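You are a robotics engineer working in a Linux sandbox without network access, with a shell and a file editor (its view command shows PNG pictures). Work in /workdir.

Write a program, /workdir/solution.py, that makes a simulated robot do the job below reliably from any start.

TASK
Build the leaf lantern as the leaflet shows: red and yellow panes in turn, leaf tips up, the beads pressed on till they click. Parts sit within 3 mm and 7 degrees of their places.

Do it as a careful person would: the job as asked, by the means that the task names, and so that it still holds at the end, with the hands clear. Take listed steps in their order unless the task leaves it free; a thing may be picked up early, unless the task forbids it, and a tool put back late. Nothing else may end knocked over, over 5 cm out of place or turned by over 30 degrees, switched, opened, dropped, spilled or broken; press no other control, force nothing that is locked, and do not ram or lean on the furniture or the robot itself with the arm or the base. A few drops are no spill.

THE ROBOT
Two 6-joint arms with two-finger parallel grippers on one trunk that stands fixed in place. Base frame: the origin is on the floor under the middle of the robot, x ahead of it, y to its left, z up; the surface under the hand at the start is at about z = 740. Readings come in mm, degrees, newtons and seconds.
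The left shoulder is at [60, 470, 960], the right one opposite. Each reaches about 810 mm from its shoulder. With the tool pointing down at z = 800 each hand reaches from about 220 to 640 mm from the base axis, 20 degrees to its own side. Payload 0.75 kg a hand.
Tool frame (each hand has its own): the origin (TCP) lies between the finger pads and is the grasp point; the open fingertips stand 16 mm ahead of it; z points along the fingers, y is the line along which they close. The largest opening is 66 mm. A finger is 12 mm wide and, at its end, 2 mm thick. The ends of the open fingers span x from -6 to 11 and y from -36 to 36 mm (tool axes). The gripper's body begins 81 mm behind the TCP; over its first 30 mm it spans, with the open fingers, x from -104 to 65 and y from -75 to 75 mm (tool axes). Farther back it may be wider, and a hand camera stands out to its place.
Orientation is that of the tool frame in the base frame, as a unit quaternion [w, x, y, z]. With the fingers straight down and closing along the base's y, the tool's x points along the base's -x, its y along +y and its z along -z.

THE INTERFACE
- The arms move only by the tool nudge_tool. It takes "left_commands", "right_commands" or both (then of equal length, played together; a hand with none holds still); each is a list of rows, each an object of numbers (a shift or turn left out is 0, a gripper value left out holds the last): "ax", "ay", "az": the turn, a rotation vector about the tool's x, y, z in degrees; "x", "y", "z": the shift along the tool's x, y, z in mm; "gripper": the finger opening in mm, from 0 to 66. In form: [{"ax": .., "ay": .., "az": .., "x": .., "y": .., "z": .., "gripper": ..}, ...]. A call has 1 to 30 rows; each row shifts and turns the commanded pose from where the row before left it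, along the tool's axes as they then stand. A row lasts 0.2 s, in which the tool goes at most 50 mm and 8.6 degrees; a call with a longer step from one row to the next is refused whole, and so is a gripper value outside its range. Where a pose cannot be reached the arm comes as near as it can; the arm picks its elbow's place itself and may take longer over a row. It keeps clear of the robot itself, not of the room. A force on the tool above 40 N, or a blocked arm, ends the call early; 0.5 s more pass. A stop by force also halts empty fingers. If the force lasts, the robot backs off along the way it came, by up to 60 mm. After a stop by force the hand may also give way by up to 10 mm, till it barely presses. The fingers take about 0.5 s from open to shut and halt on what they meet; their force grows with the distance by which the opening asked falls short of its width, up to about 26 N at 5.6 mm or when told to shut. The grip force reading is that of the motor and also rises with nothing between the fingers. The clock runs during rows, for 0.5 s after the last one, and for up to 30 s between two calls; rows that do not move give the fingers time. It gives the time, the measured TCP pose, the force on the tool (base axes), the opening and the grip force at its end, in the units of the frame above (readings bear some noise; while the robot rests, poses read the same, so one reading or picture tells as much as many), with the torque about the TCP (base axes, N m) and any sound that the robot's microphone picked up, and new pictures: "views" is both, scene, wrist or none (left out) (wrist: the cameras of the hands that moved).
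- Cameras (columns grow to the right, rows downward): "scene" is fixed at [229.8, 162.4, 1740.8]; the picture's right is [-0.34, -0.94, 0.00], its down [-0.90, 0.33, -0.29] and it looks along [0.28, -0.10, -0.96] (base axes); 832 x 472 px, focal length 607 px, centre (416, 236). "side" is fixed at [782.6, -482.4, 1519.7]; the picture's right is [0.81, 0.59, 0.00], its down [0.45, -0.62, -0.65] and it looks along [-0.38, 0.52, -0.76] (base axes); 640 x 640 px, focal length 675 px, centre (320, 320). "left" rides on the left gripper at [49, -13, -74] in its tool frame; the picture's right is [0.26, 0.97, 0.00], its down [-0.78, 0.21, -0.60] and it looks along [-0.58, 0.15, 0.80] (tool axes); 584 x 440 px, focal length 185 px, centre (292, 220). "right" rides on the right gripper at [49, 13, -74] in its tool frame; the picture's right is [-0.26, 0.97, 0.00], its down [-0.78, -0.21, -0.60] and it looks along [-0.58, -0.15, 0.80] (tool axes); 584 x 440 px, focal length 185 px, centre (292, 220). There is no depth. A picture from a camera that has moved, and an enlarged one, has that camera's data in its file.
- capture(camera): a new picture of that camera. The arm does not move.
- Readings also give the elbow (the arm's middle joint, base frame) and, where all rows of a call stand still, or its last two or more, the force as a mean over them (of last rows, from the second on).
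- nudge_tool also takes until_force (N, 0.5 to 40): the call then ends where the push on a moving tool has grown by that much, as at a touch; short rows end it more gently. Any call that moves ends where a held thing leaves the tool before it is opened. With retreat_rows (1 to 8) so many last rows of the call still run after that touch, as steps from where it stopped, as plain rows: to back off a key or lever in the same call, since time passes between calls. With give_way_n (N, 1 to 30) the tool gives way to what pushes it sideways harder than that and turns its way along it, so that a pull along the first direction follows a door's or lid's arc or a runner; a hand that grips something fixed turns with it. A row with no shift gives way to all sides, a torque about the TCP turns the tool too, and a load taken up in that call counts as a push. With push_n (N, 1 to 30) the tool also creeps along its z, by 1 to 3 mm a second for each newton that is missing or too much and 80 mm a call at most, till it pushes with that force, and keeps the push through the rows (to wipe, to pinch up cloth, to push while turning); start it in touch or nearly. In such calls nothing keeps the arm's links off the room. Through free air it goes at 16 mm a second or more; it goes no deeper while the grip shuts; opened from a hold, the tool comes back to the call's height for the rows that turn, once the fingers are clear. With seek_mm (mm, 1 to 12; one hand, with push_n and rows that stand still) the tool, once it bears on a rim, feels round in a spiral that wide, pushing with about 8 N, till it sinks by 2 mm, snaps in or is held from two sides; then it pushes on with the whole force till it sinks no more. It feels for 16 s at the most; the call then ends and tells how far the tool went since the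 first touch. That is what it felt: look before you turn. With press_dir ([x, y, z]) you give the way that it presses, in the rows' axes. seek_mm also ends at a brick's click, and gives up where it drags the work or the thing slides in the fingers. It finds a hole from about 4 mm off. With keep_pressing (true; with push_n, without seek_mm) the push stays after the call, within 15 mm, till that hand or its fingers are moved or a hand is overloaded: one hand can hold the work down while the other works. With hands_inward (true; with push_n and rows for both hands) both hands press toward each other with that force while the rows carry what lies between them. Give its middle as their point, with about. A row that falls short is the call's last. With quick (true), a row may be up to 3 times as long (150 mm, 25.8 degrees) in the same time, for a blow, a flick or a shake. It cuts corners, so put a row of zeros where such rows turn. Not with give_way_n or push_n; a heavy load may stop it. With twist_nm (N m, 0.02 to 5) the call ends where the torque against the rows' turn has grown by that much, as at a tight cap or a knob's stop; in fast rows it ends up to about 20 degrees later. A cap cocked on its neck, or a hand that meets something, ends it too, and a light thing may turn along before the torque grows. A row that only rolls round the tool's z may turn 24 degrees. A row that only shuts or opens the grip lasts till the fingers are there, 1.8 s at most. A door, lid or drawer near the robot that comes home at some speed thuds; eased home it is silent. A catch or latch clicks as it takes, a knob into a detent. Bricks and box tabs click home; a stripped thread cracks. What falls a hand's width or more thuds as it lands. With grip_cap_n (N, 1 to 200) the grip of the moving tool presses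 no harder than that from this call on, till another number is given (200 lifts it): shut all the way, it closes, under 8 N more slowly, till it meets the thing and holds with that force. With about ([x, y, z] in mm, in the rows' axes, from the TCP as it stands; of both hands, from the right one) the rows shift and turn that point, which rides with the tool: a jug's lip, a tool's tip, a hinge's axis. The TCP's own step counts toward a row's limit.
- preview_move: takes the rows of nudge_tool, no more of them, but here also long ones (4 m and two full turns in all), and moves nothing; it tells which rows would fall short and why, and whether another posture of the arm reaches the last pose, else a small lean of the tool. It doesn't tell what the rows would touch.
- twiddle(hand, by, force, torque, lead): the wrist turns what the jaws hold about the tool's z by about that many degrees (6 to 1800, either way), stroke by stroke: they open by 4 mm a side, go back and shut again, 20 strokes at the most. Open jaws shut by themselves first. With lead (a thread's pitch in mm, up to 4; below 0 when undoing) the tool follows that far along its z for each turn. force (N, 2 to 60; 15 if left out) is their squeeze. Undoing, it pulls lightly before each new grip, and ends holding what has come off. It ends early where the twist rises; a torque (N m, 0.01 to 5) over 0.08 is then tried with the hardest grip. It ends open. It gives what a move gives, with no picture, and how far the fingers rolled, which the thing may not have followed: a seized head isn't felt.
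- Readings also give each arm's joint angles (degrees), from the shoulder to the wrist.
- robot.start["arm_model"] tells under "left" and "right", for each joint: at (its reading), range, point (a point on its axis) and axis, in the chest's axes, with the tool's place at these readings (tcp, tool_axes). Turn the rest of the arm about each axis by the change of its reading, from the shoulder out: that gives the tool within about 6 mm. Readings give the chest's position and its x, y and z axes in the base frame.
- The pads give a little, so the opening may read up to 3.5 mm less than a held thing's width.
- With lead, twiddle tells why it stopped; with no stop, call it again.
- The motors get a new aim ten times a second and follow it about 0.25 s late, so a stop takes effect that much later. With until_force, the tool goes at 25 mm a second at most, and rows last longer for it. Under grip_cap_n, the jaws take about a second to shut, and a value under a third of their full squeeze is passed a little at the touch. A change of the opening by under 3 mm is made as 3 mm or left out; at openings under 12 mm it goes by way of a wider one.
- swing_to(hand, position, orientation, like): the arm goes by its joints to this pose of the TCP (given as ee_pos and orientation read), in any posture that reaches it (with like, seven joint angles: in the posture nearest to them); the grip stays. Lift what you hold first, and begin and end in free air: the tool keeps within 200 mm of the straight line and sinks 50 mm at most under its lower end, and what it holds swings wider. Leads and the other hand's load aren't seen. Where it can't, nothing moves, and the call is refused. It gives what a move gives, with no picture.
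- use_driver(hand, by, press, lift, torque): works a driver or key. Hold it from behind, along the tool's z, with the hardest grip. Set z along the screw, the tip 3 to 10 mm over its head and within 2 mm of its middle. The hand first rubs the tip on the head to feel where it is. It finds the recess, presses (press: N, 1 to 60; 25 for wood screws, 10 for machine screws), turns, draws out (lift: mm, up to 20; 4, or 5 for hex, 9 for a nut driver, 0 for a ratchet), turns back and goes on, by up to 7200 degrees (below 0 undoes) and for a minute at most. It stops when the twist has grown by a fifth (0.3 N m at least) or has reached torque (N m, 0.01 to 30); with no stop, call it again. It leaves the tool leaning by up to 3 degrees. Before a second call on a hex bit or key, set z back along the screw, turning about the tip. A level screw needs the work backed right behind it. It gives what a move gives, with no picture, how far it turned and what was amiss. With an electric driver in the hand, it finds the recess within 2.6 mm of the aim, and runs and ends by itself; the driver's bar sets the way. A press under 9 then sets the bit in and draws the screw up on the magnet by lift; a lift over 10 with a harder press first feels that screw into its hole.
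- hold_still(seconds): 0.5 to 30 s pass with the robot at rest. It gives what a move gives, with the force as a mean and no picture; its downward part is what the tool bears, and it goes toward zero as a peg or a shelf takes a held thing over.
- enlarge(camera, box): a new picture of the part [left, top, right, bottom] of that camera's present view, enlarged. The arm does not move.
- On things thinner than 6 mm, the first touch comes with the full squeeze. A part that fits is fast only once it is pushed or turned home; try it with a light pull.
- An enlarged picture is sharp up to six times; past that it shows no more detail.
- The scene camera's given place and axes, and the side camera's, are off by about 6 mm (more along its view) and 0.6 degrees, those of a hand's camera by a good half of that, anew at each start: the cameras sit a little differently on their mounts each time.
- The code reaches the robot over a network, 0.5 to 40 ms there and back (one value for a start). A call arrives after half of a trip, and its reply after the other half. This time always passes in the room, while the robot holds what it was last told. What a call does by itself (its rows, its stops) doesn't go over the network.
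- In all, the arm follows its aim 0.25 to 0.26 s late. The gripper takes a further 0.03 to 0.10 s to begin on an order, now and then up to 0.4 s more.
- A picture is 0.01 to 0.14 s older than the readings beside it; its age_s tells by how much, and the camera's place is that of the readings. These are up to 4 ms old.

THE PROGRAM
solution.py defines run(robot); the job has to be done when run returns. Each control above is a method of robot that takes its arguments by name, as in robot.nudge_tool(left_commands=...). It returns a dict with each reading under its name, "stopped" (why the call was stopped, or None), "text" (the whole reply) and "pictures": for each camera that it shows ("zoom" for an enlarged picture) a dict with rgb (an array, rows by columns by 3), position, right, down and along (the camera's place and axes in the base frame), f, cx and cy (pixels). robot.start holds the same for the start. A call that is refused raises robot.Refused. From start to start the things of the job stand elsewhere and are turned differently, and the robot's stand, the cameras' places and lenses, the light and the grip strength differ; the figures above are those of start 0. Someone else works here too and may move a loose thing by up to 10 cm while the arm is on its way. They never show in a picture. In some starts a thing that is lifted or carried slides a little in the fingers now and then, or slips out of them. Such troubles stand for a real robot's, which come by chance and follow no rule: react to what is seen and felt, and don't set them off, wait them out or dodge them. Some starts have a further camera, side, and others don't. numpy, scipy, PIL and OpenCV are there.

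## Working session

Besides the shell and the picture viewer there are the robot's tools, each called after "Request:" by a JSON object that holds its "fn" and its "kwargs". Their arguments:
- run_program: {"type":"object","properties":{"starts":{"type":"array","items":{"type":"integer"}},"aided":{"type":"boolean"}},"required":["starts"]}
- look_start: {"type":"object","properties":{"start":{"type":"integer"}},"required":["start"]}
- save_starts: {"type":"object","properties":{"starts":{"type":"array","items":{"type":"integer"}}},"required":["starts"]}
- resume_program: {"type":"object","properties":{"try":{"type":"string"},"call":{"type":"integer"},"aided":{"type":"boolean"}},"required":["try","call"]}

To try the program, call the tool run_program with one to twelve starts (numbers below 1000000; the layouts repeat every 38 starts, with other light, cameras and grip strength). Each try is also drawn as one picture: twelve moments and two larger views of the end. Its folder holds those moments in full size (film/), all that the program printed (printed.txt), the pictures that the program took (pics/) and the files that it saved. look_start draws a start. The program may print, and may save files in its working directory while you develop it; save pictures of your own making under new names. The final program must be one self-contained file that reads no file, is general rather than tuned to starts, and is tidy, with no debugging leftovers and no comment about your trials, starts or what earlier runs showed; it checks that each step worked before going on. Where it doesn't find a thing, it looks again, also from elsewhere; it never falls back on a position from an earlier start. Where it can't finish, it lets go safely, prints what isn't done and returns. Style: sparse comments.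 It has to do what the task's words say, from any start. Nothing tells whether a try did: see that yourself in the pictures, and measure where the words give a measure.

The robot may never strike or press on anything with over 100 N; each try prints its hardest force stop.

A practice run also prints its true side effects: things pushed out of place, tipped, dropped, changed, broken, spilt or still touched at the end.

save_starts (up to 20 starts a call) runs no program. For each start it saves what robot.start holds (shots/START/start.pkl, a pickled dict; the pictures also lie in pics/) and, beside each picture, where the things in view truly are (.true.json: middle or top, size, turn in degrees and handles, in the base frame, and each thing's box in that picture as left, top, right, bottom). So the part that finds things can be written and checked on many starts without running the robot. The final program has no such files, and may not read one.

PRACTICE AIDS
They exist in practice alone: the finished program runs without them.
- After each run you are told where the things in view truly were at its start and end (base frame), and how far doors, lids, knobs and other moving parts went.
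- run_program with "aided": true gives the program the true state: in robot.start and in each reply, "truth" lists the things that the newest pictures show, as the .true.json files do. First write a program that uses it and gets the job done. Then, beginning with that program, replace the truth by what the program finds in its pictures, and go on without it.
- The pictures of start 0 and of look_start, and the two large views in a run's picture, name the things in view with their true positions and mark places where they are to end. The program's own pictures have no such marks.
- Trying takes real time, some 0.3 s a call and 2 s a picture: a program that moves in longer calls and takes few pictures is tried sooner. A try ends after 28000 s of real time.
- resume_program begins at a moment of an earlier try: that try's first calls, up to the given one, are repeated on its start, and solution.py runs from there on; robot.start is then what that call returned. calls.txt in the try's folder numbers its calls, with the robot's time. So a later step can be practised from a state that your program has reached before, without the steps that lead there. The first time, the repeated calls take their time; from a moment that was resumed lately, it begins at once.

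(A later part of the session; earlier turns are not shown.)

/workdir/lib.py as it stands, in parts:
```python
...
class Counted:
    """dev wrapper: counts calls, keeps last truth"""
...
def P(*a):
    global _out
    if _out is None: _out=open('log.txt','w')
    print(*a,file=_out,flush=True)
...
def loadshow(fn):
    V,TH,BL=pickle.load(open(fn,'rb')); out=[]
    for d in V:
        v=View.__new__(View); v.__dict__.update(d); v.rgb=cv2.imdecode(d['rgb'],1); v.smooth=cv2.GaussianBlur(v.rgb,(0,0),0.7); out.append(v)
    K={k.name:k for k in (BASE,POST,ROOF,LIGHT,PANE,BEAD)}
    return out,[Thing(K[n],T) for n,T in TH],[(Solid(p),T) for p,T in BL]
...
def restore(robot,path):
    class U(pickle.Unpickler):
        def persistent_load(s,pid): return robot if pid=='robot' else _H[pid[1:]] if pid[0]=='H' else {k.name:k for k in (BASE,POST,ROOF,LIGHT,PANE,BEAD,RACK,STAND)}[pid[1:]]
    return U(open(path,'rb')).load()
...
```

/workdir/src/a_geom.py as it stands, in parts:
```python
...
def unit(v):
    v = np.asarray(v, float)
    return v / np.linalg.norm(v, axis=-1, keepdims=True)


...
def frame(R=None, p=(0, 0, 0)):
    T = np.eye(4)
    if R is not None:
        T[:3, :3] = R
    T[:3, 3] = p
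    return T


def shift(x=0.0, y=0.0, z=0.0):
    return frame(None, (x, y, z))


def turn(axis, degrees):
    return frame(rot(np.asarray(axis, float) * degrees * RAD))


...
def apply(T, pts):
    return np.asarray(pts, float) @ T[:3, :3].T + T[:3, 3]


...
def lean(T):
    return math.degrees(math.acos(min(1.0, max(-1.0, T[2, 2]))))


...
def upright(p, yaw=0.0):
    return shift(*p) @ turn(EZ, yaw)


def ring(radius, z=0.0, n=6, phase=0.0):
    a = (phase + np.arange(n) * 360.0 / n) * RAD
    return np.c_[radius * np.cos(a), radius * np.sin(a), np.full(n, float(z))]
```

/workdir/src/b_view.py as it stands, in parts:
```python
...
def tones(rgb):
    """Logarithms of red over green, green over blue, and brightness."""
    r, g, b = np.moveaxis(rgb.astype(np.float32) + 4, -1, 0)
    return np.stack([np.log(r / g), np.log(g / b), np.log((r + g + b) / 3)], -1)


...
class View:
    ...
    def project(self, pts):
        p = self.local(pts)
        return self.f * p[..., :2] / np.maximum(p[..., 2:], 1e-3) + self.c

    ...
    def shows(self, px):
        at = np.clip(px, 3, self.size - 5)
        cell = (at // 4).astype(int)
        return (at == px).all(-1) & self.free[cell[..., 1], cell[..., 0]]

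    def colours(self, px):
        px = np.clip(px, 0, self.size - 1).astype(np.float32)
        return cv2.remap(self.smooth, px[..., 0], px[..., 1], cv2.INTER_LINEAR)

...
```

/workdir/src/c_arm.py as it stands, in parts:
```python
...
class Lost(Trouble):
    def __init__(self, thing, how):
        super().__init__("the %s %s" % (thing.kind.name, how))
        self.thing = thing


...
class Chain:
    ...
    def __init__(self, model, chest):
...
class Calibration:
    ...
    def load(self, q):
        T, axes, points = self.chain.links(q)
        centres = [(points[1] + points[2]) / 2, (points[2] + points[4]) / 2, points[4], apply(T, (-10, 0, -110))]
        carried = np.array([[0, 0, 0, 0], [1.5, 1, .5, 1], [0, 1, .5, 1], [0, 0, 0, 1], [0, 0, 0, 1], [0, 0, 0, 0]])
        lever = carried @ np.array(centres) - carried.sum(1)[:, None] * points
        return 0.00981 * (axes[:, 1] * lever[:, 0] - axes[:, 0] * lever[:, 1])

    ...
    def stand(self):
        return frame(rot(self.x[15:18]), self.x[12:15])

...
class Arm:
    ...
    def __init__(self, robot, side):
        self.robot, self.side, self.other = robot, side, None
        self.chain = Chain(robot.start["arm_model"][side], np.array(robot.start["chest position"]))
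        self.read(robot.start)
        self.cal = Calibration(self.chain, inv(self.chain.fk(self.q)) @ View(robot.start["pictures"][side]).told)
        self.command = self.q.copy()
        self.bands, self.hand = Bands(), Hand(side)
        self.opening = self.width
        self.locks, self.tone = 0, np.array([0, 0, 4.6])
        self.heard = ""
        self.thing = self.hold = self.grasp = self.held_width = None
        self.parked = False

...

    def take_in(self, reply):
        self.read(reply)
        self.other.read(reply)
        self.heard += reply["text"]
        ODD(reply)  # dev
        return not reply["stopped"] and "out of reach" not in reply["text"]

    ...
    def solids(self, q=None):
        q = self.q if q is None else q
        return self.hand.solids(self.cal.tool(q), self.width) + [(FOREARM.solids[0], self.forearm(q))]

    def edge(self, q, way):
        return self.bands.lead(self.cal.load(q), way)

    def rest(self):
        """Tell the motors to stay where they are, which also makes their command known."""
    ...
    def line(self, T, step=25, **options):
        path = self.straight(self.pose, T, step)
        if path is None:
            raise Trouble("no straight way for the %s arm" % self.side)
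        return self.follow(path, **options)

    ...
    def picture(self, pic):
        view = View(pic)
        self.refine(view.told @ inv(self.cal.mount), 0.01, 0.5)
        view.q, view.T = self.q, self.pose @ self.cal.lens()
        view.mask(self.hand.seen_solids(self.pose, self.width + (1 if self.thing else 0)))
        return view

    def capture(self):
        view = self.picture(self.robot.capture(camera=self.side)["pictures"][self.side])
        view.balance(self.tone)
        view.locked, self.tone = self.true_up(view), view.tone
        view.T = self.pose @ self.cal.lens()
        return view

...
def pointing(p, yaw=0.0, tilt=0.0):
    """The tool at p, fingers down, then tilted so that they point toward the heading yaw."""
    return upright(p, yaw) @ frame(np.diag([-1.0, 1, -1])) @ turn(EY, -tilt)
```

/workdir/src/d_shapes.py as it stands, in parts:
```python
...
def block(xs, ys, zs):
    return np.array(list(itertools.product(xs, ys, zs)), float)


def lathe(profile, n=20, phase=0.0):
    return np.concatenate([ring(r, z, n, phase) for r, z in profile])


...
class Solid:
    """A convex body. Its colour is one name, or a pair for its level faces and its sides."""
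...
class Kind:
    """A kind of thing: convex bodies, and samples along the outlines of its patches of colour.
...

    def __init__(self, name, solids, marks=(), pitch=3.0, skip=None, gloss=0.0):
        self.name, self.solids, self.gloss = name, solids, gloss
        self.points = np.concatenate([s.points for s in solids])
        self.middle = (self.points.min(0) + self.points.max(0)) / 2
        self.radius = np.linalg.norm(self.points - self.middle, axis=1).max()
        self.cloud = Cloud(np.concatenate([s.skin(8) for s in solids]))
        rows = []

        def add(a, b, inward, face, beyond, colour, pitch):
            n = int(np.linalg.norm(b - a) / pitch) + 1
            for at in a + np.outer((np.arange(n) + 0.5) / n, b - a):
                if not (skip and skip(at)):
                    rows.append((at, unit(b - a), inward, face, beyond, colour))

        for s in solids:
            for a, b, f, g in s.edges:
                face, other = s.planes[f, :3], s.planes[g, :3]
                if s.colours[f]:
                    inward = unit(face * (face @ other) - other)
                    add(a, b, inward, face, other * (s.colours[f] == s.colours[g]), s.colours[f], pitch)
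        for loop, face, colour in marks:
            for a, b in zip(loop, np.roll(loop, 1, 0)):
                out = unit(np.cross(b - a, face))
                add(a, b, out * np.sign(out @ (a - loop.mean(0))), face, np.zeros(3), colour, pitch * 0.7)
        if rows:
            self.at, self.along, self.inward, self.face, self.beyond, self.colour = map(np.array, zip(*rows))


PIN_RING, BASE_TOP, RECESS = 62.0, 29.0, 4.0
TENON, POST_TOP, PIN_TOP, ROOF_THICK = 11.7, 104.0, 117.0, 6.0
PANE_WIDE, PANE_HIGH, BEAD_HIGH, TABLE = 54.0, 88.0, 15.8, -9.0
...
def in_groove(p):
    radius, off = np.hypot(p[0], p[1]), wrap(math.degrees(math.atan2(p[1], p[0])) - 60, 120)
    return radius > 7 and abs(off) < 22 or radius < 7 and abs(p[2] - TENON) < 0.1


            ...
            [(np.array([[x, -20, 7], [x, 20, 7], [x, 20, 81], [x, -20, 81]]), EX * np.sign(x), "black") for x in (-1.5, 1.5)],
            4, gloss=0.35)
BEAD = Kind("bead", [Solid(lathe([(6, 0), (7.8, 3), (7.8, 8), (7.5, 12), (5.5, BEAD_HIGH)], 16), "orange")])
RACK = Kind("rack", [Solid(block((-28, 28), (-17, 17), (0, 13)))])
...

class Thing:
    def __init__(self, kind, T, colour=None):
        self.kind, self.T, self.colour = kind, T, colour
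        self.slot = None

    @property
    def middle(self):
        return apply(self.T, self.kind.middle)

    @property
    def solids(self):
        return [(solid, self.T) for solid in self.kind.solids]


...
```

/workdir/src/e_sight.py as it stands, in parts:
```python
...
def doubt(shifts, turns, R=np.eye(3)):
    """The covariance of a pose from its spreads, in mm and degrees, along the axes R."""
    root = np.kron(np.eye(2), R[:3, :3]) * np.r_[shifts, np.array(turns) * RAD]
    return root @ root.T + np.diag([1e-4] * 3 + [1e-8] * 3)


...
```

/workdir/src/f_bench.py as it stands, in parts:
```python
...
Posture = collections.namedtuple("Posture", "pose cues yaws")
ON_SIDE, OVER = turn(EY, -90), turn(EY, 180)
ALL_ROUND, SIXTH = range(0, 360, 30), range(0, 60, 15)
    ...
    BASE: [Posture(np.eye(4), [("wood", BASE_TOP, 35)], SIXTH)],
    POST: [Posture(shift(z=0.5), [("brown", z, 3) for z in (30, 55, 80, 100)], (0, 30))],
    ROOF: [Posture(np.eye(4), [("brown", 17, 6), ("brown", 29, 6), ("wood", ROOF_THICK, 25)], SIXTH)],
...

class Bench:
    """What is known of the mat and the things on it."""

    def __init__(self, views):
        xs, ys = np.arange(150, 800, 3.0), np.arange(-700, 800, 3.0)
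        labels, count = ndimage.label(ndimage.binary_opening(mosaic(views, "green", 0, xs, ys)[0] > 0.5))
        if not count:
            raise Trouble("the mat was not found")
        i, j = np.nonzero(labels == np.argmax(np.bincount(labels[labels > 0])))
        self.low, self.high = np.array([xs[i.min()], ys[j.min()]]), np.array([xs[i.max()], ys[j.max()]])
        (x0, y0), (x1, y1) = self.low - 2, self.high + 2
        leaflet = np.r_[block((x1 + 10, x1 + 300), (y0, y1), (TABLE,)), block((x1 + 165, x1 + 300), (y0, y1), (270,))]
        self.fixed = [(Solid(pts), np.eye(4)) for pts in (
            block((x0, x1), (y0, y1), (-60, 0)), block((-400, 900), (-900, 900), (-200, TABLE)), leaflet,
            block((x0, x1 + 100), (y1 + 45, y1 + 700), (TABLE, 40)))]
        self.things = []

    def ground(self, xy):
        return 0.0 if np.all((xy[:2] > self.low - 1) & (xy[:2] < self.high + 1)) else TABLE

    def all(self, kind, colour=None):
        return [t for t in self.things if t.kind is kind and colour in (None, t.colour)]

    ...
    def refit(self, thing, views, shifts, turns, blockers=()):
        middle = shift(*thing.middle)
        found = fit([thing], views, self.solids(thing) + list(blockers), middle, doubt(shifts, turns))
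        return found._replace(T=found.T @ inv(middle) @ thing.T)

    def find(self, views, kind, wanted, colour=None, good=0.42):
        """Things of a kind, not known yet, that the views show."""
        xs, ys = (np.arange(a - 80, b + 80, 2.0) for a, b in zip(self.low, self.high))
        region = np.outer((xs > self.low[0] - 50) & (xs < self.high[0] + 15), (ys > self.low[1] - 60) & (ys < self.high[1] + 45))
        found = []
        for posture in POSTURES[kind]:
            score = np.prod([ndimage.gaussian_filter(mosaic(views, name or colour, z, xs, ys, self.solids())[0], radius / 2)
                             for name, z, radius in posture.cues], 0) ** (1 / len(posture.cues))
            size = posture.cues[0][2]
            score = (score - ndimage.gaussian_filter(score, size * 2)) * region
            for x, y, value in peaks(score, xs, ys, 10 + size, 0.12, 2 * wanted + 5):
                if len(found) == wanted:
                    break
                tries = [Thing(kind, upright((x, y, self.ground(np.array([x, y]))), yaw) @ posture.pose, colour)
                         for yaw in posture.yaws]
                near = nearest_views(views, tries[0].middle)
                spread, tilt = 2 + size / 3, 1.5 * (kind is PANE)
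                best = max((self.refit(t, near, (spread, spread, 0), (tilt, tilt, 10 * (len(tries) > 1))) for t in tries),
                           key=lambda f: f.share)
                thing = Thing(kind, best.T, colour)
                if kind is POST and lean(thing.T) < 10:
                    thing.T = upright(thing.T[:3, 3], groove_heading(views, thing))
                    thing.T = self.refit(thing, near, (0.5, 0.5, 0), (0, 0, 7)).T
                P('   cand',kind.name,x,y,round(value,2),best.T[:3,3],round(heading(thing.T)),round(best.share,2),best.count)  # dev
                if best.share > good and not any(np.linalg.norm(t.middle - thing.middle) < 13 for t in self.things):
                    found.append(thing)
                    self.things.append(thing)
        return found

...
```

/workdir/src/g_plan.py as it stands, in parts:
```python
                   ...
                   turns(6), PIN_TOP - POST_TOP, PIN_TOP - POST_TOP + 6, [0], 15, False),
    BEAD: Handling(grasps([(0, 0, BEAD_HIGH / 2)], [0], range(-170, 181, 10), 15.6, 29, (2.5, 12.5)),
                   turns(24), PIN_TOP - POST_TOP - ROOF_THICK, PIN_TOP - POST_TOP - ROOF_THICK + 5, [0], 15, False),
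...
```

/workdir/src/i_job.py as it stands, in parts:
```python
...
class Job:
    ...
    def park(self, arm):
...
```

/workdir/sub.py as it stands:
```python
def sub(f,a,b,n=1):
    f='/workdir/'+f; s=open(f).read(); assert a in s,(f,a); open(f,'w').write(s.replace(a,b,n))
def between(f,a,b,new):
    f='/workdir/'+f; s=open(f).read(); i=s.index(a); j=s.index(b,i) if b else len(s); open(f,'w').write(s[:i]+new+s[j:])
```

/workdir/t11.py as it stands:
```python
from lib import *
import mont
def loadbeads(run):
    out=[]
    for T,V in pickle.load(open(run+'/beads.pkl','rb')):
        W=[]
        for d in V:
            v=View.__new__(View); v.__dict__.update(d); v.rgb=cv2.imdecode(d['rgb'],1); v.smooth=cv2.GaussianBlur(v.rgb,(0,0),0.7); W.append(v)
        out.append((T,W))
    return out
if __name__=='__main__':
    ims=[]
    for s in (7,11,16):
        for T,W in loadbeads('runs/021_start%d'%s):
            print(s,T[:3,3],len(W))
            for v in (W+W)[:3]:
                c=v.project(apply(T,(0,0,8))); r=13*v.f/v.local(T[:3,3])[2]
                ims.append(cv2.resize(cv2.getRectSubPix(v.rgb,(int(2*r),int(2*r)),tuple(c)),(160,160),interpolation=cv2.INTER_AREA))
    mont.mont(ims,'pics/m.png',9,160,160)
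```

View /workdir/pics/m.png

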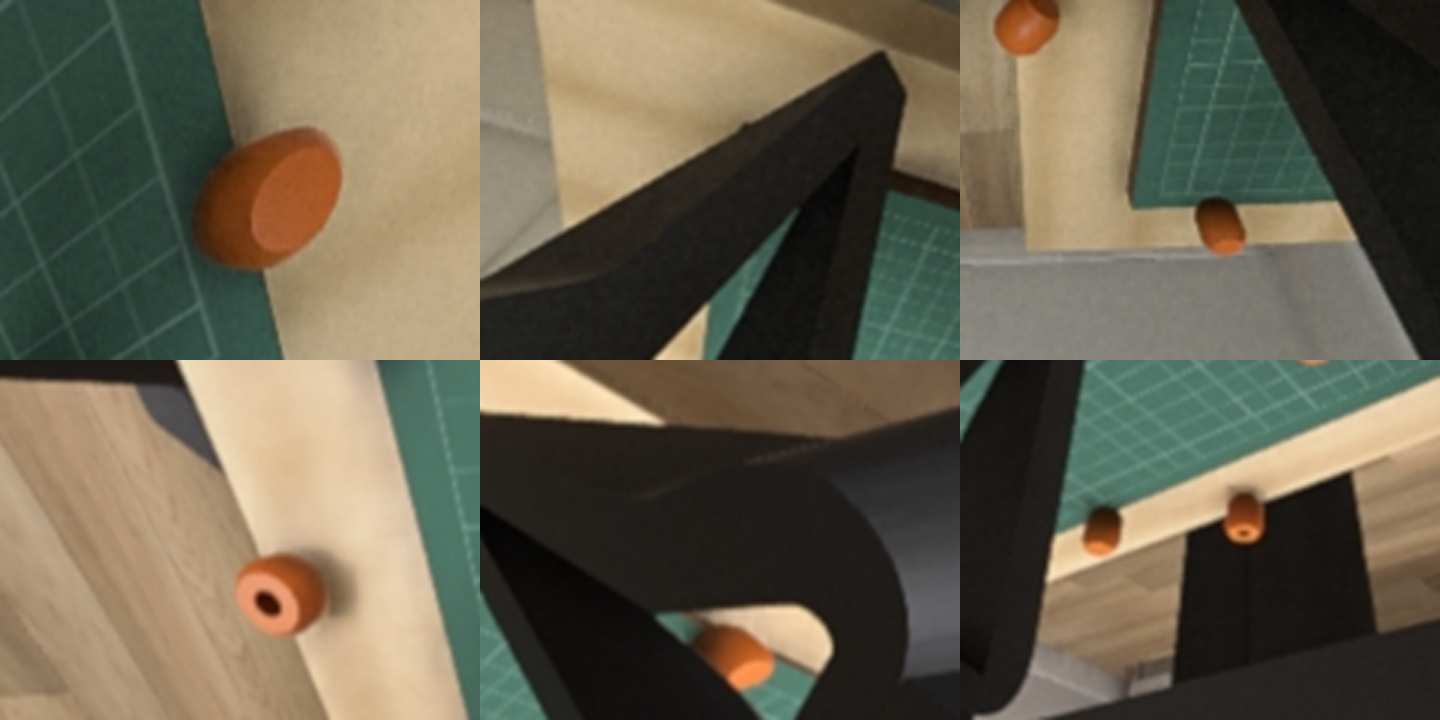

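```bash
cd /workdir; grep -h '!!' runs/0[12]*/log.txt | cut -c1-330 | sort | uniq -c | sort -rn | head; python3 - <<'E'
import pickle
d=pickle.load(open('/workdir/shots/11/start.pkl','rb')); print(d['text'][:1500]); print(d.keys())
E
```

```text
      1   !! None right hand out of reach, approached as far as the arm can: row 25 (row 25: the arm would meet the robot's body; short by 11.0 mm and 1.0 degrees)
      1   !! None heard: snap
t: 0.0
left_ee_pos: [326.7, 137.0, 1016.9]
left_orientation: [-0.004, 0.001, 1.0, 0.005]
left_contact_force: [0.0, 0.0, 0.0]
left_torque: [0.0, 0.01, 0.04]
left_gripper_width: 66.0
left_finger_force: 0.1
left_joint angles: [51.3, 13.9, 0.0, 80.0, 0.1, 86.9, 51.1]
left_elbow: [140.9, 369.1, 1237.0]
right_ee_pos: [310.1, -171.5, 1092.6]
right_orientation: [-0.003, -0.001, 1.0, -0.004]
right_contact_force: [1.0, 0.0, -0.3]
right_torque: [-0.02, 0.03, 0.01]
right_gripper_width: 66.0
right_finger_force: 0.0
right_joint angles: [50.1, 6.8, 0.0, 75.3, 0.0, 98.6, 50.0]
right_elbow: [121.0, -398.0, 1251.0]
chest position: [-0.1, 0.0, 959.9]
chest axes: [[1.0, 0.0, 0.0], [0.0, 1.0, 0.0], [0.0, 0.0, 1.0]]
dict_keys(['stopped', 'text', 't', 'left_ee_pos', 'left_orientation', 'left_contact_force', 'left_torque', 'left_gripper_width', 'left_finger_force', 'left_joint angles', 'left_elbow', 'right_ee_pos', 'right_orientation', 'right_contact_force', 'right_torque', 'right_gripper_width', 'right_finger_force', 'right_joint angles', 'right_elbow', 'chest position', 'chest axes', 'pictures', 'arm_model'])
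```

```bash
cd /workdir; cat > solution.py <<'E'
import sys; sys.path.insert(0,'/workdir')
from lib import *
import traceback,re
def run(robot):
  try:
    robot=Counted(robot); job=Job(robot); L,R=job.arms
    for a in job.arms: a.rest()
    job.park(L)
    def rows(T,goals):
        out=[]
        for G in goals:
            d=gap(T,G); out.append(dict(zip(("x","y","z","ax","ay","az"),map(float,np.r_[d[:3]@T[:3,:3],d[3:]@T[:3,:3]/RAD])))); T=G
        return out
    for yaw,tilt in ((0,0),(0,50)):
      for z in (770,870,1000):
        for y in (0,-120,-240,-360,-470):
            xs=np.arange(460,0,-16) if tilt else np.arange(400,-60,-16)
            r=robot.preview_move(right_commands=rows(R.chain.fk(R.command),[pointing((x,y,z),yaw,tilt) for x in xs]))
            m=re.search(r'row (\d+): ([^;]*)',r['text'])
            P(yaw,tilt,z,y,(xs[int(m[1])-1],m[2]) if m else r['text'][:100])
    P(r['text'][:700])
    v=robot.capture(camera='scene')
  except Exception: P(traceback.format_exc())
E
```

```text
(no output)
```

Request:
{"fn": "run_program", "kwargs": {"starts": [11], "aided": true}}

```text
start 11: the program ran to its end; ended at 5 s after 34 calls; force stops 0; side effects: none; picture: runs/022_start11/film.png
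truly, at the start (base frame, mm): lantern base middle [482.0, 90.0, 763.0], turned -90.0 degrees; electric tea light middle [313.0, 61.0, 768.0], turned -109.0 degrees; grooved post middle [492.0, 370.0, 809.0], turned -90.0 degrees; grooved post middle [492.0, 315.0, 809.0], turned -90.0 degrees; grooved post middle [492.0, 260.0, 809.0], turned -90.0 degrees; grooved post middle [572.0, 370.0, 809.0], turned -90.0 degrees; grooved post middle [572.0, 315.0, 809.0], turned -90.0 degrees; grooved post middle [572.0, 260.0, 809.0], turned -90.0 degrees; red leaf pane middle [463.0, -55.0, 793.0], turned -90.0 degrees; yellow leaf pane middle [568.0, -55.0, 793.0], turned -90.0 degrees; red leaf pane middle [463.0, -140.0, 793.0], turned -90.0 degrees; yellow leaf pane middle [568.0, -140.0, 793.0], turned -90.0 degrees; red leaf pane middle [463.0, -225.0, 793.0], turned -90.0 degrees; yellow leaf pane middle [568.0, -225.0, 793.0], turned -90.0 degrees; lantern roof middle [337.0, 263.0, 764.0], turned 177.0 degrees; wooden bead middle [259.0, -150.0, 748.0], turned -15.0 degrees
truly, at the end (base frame, mm): lantern base middle [482.0, 90.0, 763.0], turned -90.0 degrees; electric tea light middle [313.0, 61.0, 768.0], turned -109.0 degrees; grooved post middle [492.0, 370.0, 809.0], turned -90.0 degrees; grooved post middle [492.0, 315.0, 809.0], turned -90.0 degrees; grooved post middle [492.0, 260.0, 809.0], turned -90.0 degrees; grooved post middle [572.0, 370.0, 809.0], turned -90.0 degrees; grooved post middle [572.0, 315.0, 809.0], turned -90.0 degrees; grooved post middle [572.0, 260.0, 809.0], turned -90.0 degrees; red leaf pane middle [463.0, -55.0, 793.0], turned -90.0 degrees; yellow leaf pane middle [568.0, -55.0, 793.0], turned -90.0 degrees; red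 leaf pane middle [463.0, -140.0, 793.0], turned -90.0 degrees; yellow leaf pane middle [568.0, -140.0, 793.0], turned -90.0 degrees; red leaf pane middle [463.0, -225.0, 793.0], turned -90.0 degrees; yellow leaf pane middle [568.0, -225.0, 793.0], turned -90.0 degrees; lantern roof middle [337.0, 263.0, 764.0], turned 177.0 degrees; wooden bead middle [259.0, -150.0, 748.0], turned -15.0 degrees
```

```bash
cd /workdir; cut -c1-700 runs/022_start11/log.txt | sed 's/np.int64//'
```

```text
0 0 770 0 ((192), "the arm would meet the robot's body")
0 0 770 -120 ((192), "the arm would meet the robot's body")
0 0 770 -240 ((192), "the arm would meet the robot's body")
0 0 770 -360 ((192), "the arm would meet the robot's body")
0 0 770 -470 ((224), "the arm would meet the robot's body")
0 0 870 0 every row is in reach
0 0 870 -120 every row is in reach
0 0 870 -240 ((-32), "the arm would meet the robot's body")
0 0 870 -360 ((160), "the arm would meet the robot's body")
0 0 870 -470 ((176), "the arm would meet the robot's body")
0 0 1000 0 ((400), 'the arm is stretched')
0 0 1000 -120 every row is in reach
0 0 1000 -240 ((-32), "the arm would meet the robot's body")
0 0 1000 -360 ((16), "the arm would meet the robot's body")
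0 0 1000 -470 ((64), "the arm would meet the robot's body")
0 50 770 0 ((300), "the arm would meet the robot's body")
0 50 770 -120 ((316), "the arm would meet the robot's body")
0 50 770 -240 ((300), "the arm would meet the robot's body")
0 50 770 -360 ((380), 'joint 6 at its end (1 is at the shoulder)')
0 50 770 -470 ((460), 'joint 6 at its end (1 is at the shoulder)')
0 50 870 0 ((44), "the arm would meet the robot's body")
0 50 870 -120 ((76), "the arm would meet the robot's body")
0 50 870 -240 ((124), "the arm would meet the robot's body")
0 50 870 -360 ((204), "the arm would meet the robot's body")
0 50 870 -470 ((460), "the arm can't take that pose from this posture")
0 50 1000 0 ((44), "the arm would meet the robot's body")
0 50 1000 -120 ((76), "the arm would meet the robot's body")
0 50 1000 -240 ((124), "the arm would meet the robot's body")
0 50 1000 -360 ((172), "the arm would meet the robot's body")
0 50 1000 -470 ((204), "the arm would meet the robot's body")
right hand would fall short: row 17, 18, 19, 20, 21, 22, 23, 24, 25, 26, 27, 28, 29 (row 17: the arm would meet the robot's body; short by 13.0 mm and 0.0 degrees; no clear posture reaches the last pose from here)
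```

```bash
cd /workdir; for k in tea post pane roof; do echo $k; for s in 4 8 9; do awk -v k=$k '/^(tea|post|pane|roof)/{c=$1} $1=="check"&&c==k{print}' runs/018_start$s/log.txt; done | tr -d '[]' | awk '{printf "%s(%s) ", $4,$8} END{print ""}'; done; cat > t12.py <<'E'
from lib import *
import glob
hexa=Kind('hex',[POST.solids[0]],[(apply(turn(EZ, a), [(3.6, -1.85, POST_TOP), (9, -1.85, POST_TOP), (9, 1.85, POST_TOP), (3.6, 1.85, POST_TOP)]),EZ, "brown") for a in (60, 180, 300)],1.0,skip=lambda p: in_groove(p) or p[2]<POST_TOP-0.1)
foot=Kind('foot',[POST.solids[0]],[],1.0,skip=lambda p: in_groove(p) or p[2]>TENON+0.1)
pin=Kind('pin',[POST.solids[2]],[],0.7)
res={}
fs=[f for s in (8,9) for f in sorted(glob.glob('runs/018_start%d/show/*lantern_[pt]*.pkl'%s))[::2]]
for f in fs:
    V,TH,BL=loadshow(f)
    if not V[0].locked: continue
    for t in TH:
        for k in ((hexa,foot,pin) if t.kind is POST else (t.kind,)):
            F=shift(*t.middle); others=BL+[s for u in TH if u is not t for s in u.solids]+([s for s in t.solids if s[0] not in k.solids])
            r=fit([Thing(k,t.T)],V,others,F,doubt((0.4,0.4,1.5),(0.01,0.01,0.2)))
            if r.count>20 and r.share>0.55 and r.cov[2,2]<0.6**2: res.setdefault(k.name,[]).append(gap(F,r.T)[2])
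for k,v in res.items(): print(k,len(v),np.percentile(v,[25,50,75]))
E
python3 t12.py
```

```text
tea
-0.38(1.0) -0.42(0.92) -0.48(1.0) 
post
-1.02(0.64) -0.76(0.69) -0.96(0.66) -0.77(0.71) -0.89(0.67) -0.6(0.74) -0.66(0.66) -0.32(0.69) -1.22(0.67) -0.73(0.67) -1.22(0.66) -0.16(0.6) -1.25(0.64) -0.64(0.67) 0.29(0.63) -0.84(0.67) -0.91(0.71) -0.91(0.66) 
pane
10.13(0.28) 14.22(0.54) 0.91(0.81) -5.02(0.55) 2.33(0.82) 10.2(0.3) 1.25(0.8) 1.08(0.83) 6.7(0.38) 3.86(0.51) -16.11(0.46) 4.85(0.41) 0.93(0.76) 0.9(0.84) 5.76(0.61) 1.78(0.5) 
roof
-2.32(0.82) -1.48(0.86) 
base 23 [0.01 0.04 0.13]
tea light 5 [-0.22 -0.01  0.  ]
pin 7 [-0.42 -0.32 -0.  ]
pane 17 [0.35 0.47 0.99]
hex 15 [-2.36 -2.11 -1.9 ]
```

```bash
cd /workdir; python3 - <<'E'
from sub import *
D='src/d_shapes.py'
sub(D,'TENON, POST_TOP, PIN_TOP, ROOF_THICK = 11.7, 104.0, 117.0, 6.0','TENON, POST_TOP, PIN_TOP, ROOF_THICK = 12.0, 102.0, 117.0, 6.0')
sub(D,'pitch=3.0, skip=None, gloss=0.0):','pitch=3.0, skip=None, gloss=0.0, least=1):')
sub(D,'n = int(np.linalg.norm(b - a) / pitch) + 1\n            for at','n = max(int(np.linalg.norm(b - a) / pitch) + 1, least)\n            for at')
sub(D,'4, gloss=0.35)','4, gloss=0.35, least=5)')
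sub(D,'''(5.5, BEAD_HIGH)], 16), "orange")])''','''(5.5, BEAD_HIGH)], 16), ("any", "orange"))],
            pitch=2.0)''')
C='src/c_arm.py'
sub(C,'        self.heard = ""\n','        self.heard = []\n')
sub(C,'        self.heard += reply["text"]\n','        self.listen(reply)\n')
sub(C,'    def take_in(self, reply):','''    def listen(self, reply):
        self.heard += [line for line in reply["text"].splitlines() if line.startswith("heard")]
        return reply

    def take_in(self, reply):''')
sub(C,'self.picture(self.robot.capture(camera=self.side)["pictures"][self.side])','self.picture(self.listen(self.robot.capture(camera=self.side))["pictures"][self.side])')
sub(C,'''    def edge(self, q, way):''','''    def trunk(self):
        return [(solid, self.cal.stand()) for solid in TRUNK]

    def edge(self, q, way):''')
sub(D,'\n\n\nclass Thing:','''
TRUNK = [Solid(block((-200, x), (-650, 650), (600, z))) for x, z in ((185, 795), (140, 848))] + [
    Solid(lathe([(75, 800), (75, 1050)], 8) + (60, y, 0)) for y in (-470, 470)]


class Thing:''')
sub(D,'        self.slot = None\n','        self.slot, self.sure = None, kind is not BEAD\n')

F='src/f_bench.py'
sub(F,'Posture(shift(z=0.5), [("brown"','Posture(shift(z=1), [("brown"')
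sub(F,'def __init__(self, views):','def __init__(self, views, trunk):')
sub(F,'        self.fixed = [(Solid(pts), np.eye(4)) for pts in (','        self.fixed = trunk + [(Solid(pts), np.eye(4)) for pts in (')
sub(F,'''    def ground(self, xy):
        return 0.0 if np.all((xy[:2] > self.low - 1) & (xy[:2] < self.high + 1)) else TABLE
''','''    def grounds(self, xy, unsure=0.0):
        """The levels on which a thing may stand there."""
        inside = min((xy[:2] - self.low).min(), (self.high - xy[:2]).min()) + 1
        return [z for z, possible in ((0.0, inside >= -unsure), (TABLE, inside < unsure)) if possible]
''')
sub(F,'''upright((x, y, self.ground(np.array([x, y]))), yaw) @ posture.pose, colour)
                         for yaw in posture.yaws]''','''upright((x, y, z), yaw) @ posture.pose, colour)
                         for yaw in posture.yaws for z in self.grounds(np.array([x, y]), 12)]''')
sub(F,'10 * (len(tries) > 1)','10 * (len(posture.yaws) > 1)')
sub(F,'class Bench:','''def hollowness(views, bead, height, outward):
    """How much darker the middle of a bead's end is than its rim, by each view that faces it, and how squarely."""
    for view in views:
        pts = apply(bead.T, np.r_[ring(1.2, height, 12), ring(4.3, height, 12)])
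        facing = outward * bead.T[:3, 2] @ unit(view.T[:3, 3] - pts.mean(0))
        if facing > 0.25 and view.shows(view.project(pts)).all():
            light = tones(view.colours(view.project(pts)[None])[0])[:, 2]
            yield np.median(light[12:]) - np.median(light[:12]), facing


class Bench:''')
sub(F,'    def find(self,','''    def pose_bead(self, bead, views):
        """Fit a bead that may stand either way up or lie; its hole tells its foot. Also how clear that is."""
        centred = shift(z=-BEAD_HIGH / 2)
        bead.T = self.refit(bead, views, (4, 4, 4), (0, 0, 0)).T
        middle = shift(*bead.middle)
        fits = []
        for R in [np.eye(4), OVER] + [turn(EZ, yaw) @ ON_SIDE for yaw in ALL_ROUND]:
            bead.T = middle @ R @ centred
            fits.append(self.refit(bead, views, (1, 1, 1), (9, 9, 9)))
        bead.T = max(fits, key=lambda f: f.share).T
        votes = [outward * facing * (0.35 - min(darker, 0.7)) for height, outward in ((0, -1), (BEAD_HIGH, 1))
                 for darker, facing in hollowness(views, bead, height, outward)]
        if sum(votes) < 0:
            bead.T = bead.T @ inv(centred) @ OVER @ centred
        found = self.refit(bead, views, (1, 1, 1), (6, 6, 6))
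        bead.T = found.T
        axis = found.T[:3, 2]
        steady = EZ * np.sign(axis[2]) if abs(axis[2]) > 0.98 else unit(axis * (1, 1, 0)) if abs(axis[2]) < 0.15 else axis
        bead.T = shift(*bead.middle) @ frame(rot(np.cross(axis, steady)) @ found.T[:3, :3]) @ centred
        return found.share, abs(sum(votes))

    def find(self,''')
sub('src/g_plan.py','range(-170, 181, 10), 15.6','range(-165, 181, 15), 15.6')
E
cat > t13.py <<'E'
from lib import *
from t11 import loadbeads
import glob
for s in (7,11,16):
    job=restore(None,sorted(glob.glob('runs/021_start%d/ck_*'%s))[0]); B=job.bench
    for T,W in loadbeads('runs/021_start%d'%s):
        b=min(B.all(BEAD),key=lambda b:np.linalg.norm(b.T[:3,3]-T[:3,3])); o=[]
        for use in ((0,1,2),(0,1),(0,),(1,),(2,)):
            b.T=T; t=time.time(); r=B.pose_bead(b,[W[i] for i in use])
            o.append('%.2f %.2f z%.1f %d/%d'%(*r,b.middle[2],lean(b.T),math.degrees(math.atan2(b.T[1,2],b.T[0,2])) if 3<lean(b.T)<177 else 0))
        print(s,' | '.join(o),round(time.time()-t,2))
E
python3 t13.py
```

```text
7 0.67 0.39 z-1.3 89/108 | 0.69 0.24 z-1.4 89/107 | 0.74 0.00 z-1.2 89/109 | 0.72 0.23 z-2.0 89/108 | 0.72 0.16 z-1.6 90/109 0.39
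7 0.50 0.73 z7.8 0/0 | 0.54 0.50 z7.9 0/0 | 0.54 0.24 z10.2 0/0 | 0.58 0.27 z8.9 0/0 | 0.53 0.24 z9.5 0/0 0.41
7 0.37 0.72 z7.9 0/0 | 0.54 0.48 z7.8 0/0 | 0.57 0.25 z9.4 0/0 | 0.57 0.24 z9.4 0/0 | 0.14 0.00 z8.3 90/-89 0.59
7 0.54 0.75 z7.7 0/0 | 0.56 0.49 z7.7 0/0 | 0.60 0.25 z9.4 0/0 | 0.59 0.25 z9.3 0/0 | 0.56 0.26 z8.5 0/0 0.41
7 0.53 0.79 z7.8 0/0 | 0.48 0.48 z7.8 0/0 | 0.51 0.25 z10.0 0/0 | 0.51 0.24 z9.1 0/0 | 0.69 0.33 z10.5 0/0 0.46
7 0.65 0.72 z-0.8 179/0 | 0.74 0.49 z-0.6 180/0 | 0.74 0.24 z-0.0 179/0 | 0.77 0.25 z-0.2 179/0 | 0.72 0.23 z-0.2 179/0 0.44
11 0.52 0.74 z7.8 0/0 | 0.49 0.49 z7.8 0/0 | 0.53 0.25 z10.5 0/0 | 0.53 0.26 z9.7 0/0 | 0.68 0.27 z8.8 0/0 0.42
11 0.47 0.73 z6.8 0/0 | 0.57 0.48 z6.8 0/0 | 0.73 0.27 z9.0 0/0 | 0.47 0.22 z9.3 0/0 | 0.63 0.12 z9.0 90/124 0.31
11 0.54 0.77 z7.7 0/0 | 0.55 0.51 z7.8 0/0 | 0.58 0.25 z9.2 0/0 | 0.57 0.27 z9.4 0/0 | 0.60 0.28 z9.4 0/0 0.43
11 0.60 0.77 z7.7 0/0 | 0.65 0.51 z7.8 0/0 | 0.70 0.25 z9.1 0/0 | 0.66 0.26 z8.2 0/0 | 0.57 0.27 z9.1 0/0 0.42
11 0.41 0.83 z7.5 0/0 | 0.42 0.55 z7.3 0/0 | 0.43 0.01 z10.0 78/-179 | 0.50 0.23 z9.8 0/0 | 0.65 0.30 z10.6 0/0 0.45
16 0.66 0.39 z-0.8 90/53 | 0.66 0.24 z-0.7 90/53 | 0.78 0.22 z0.1 90/53 | 0.75 0.00 z1.0 89/-120 | 0.73 0.18 z-1.2 89/54 0.41
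16 0.58 0.73 z7.8 0/0 | 0.61 0.48 z7.8 0/0 | 0.62 0.24 z9.2 0/0 | 0.65 0.26 z9.1 0/0 | 0.57 0.25 z9.0 0/0 0.44
16 0.49 0.83 z7.9 0/0 | 0.50 0.48 z7.6 0/0 | 0.60 0.25 z9.6 0/0 | 0.51 0.23 z9.0 0/0 | 0.75 0.36 z10.7 0/0 0.44
16 0.53 0.79 z7.8 0/0 | 0.48 0.49 z7.8 0/0 | 0.52 0.25 z9.8 0/0 | 0.50 0.24 z9.1 0/0 | 0.68 0.32 z10.4 0/0 0.42
16 0.43 0.77 z7.6 0/0 | 0.41 0.48 z8.0 0/0 | 0.52 0.25 z9.9 0/0 | 0.58 0.25 z8.9 0/0 | 0.56 0.29 z10.3 0/0 0.43
```

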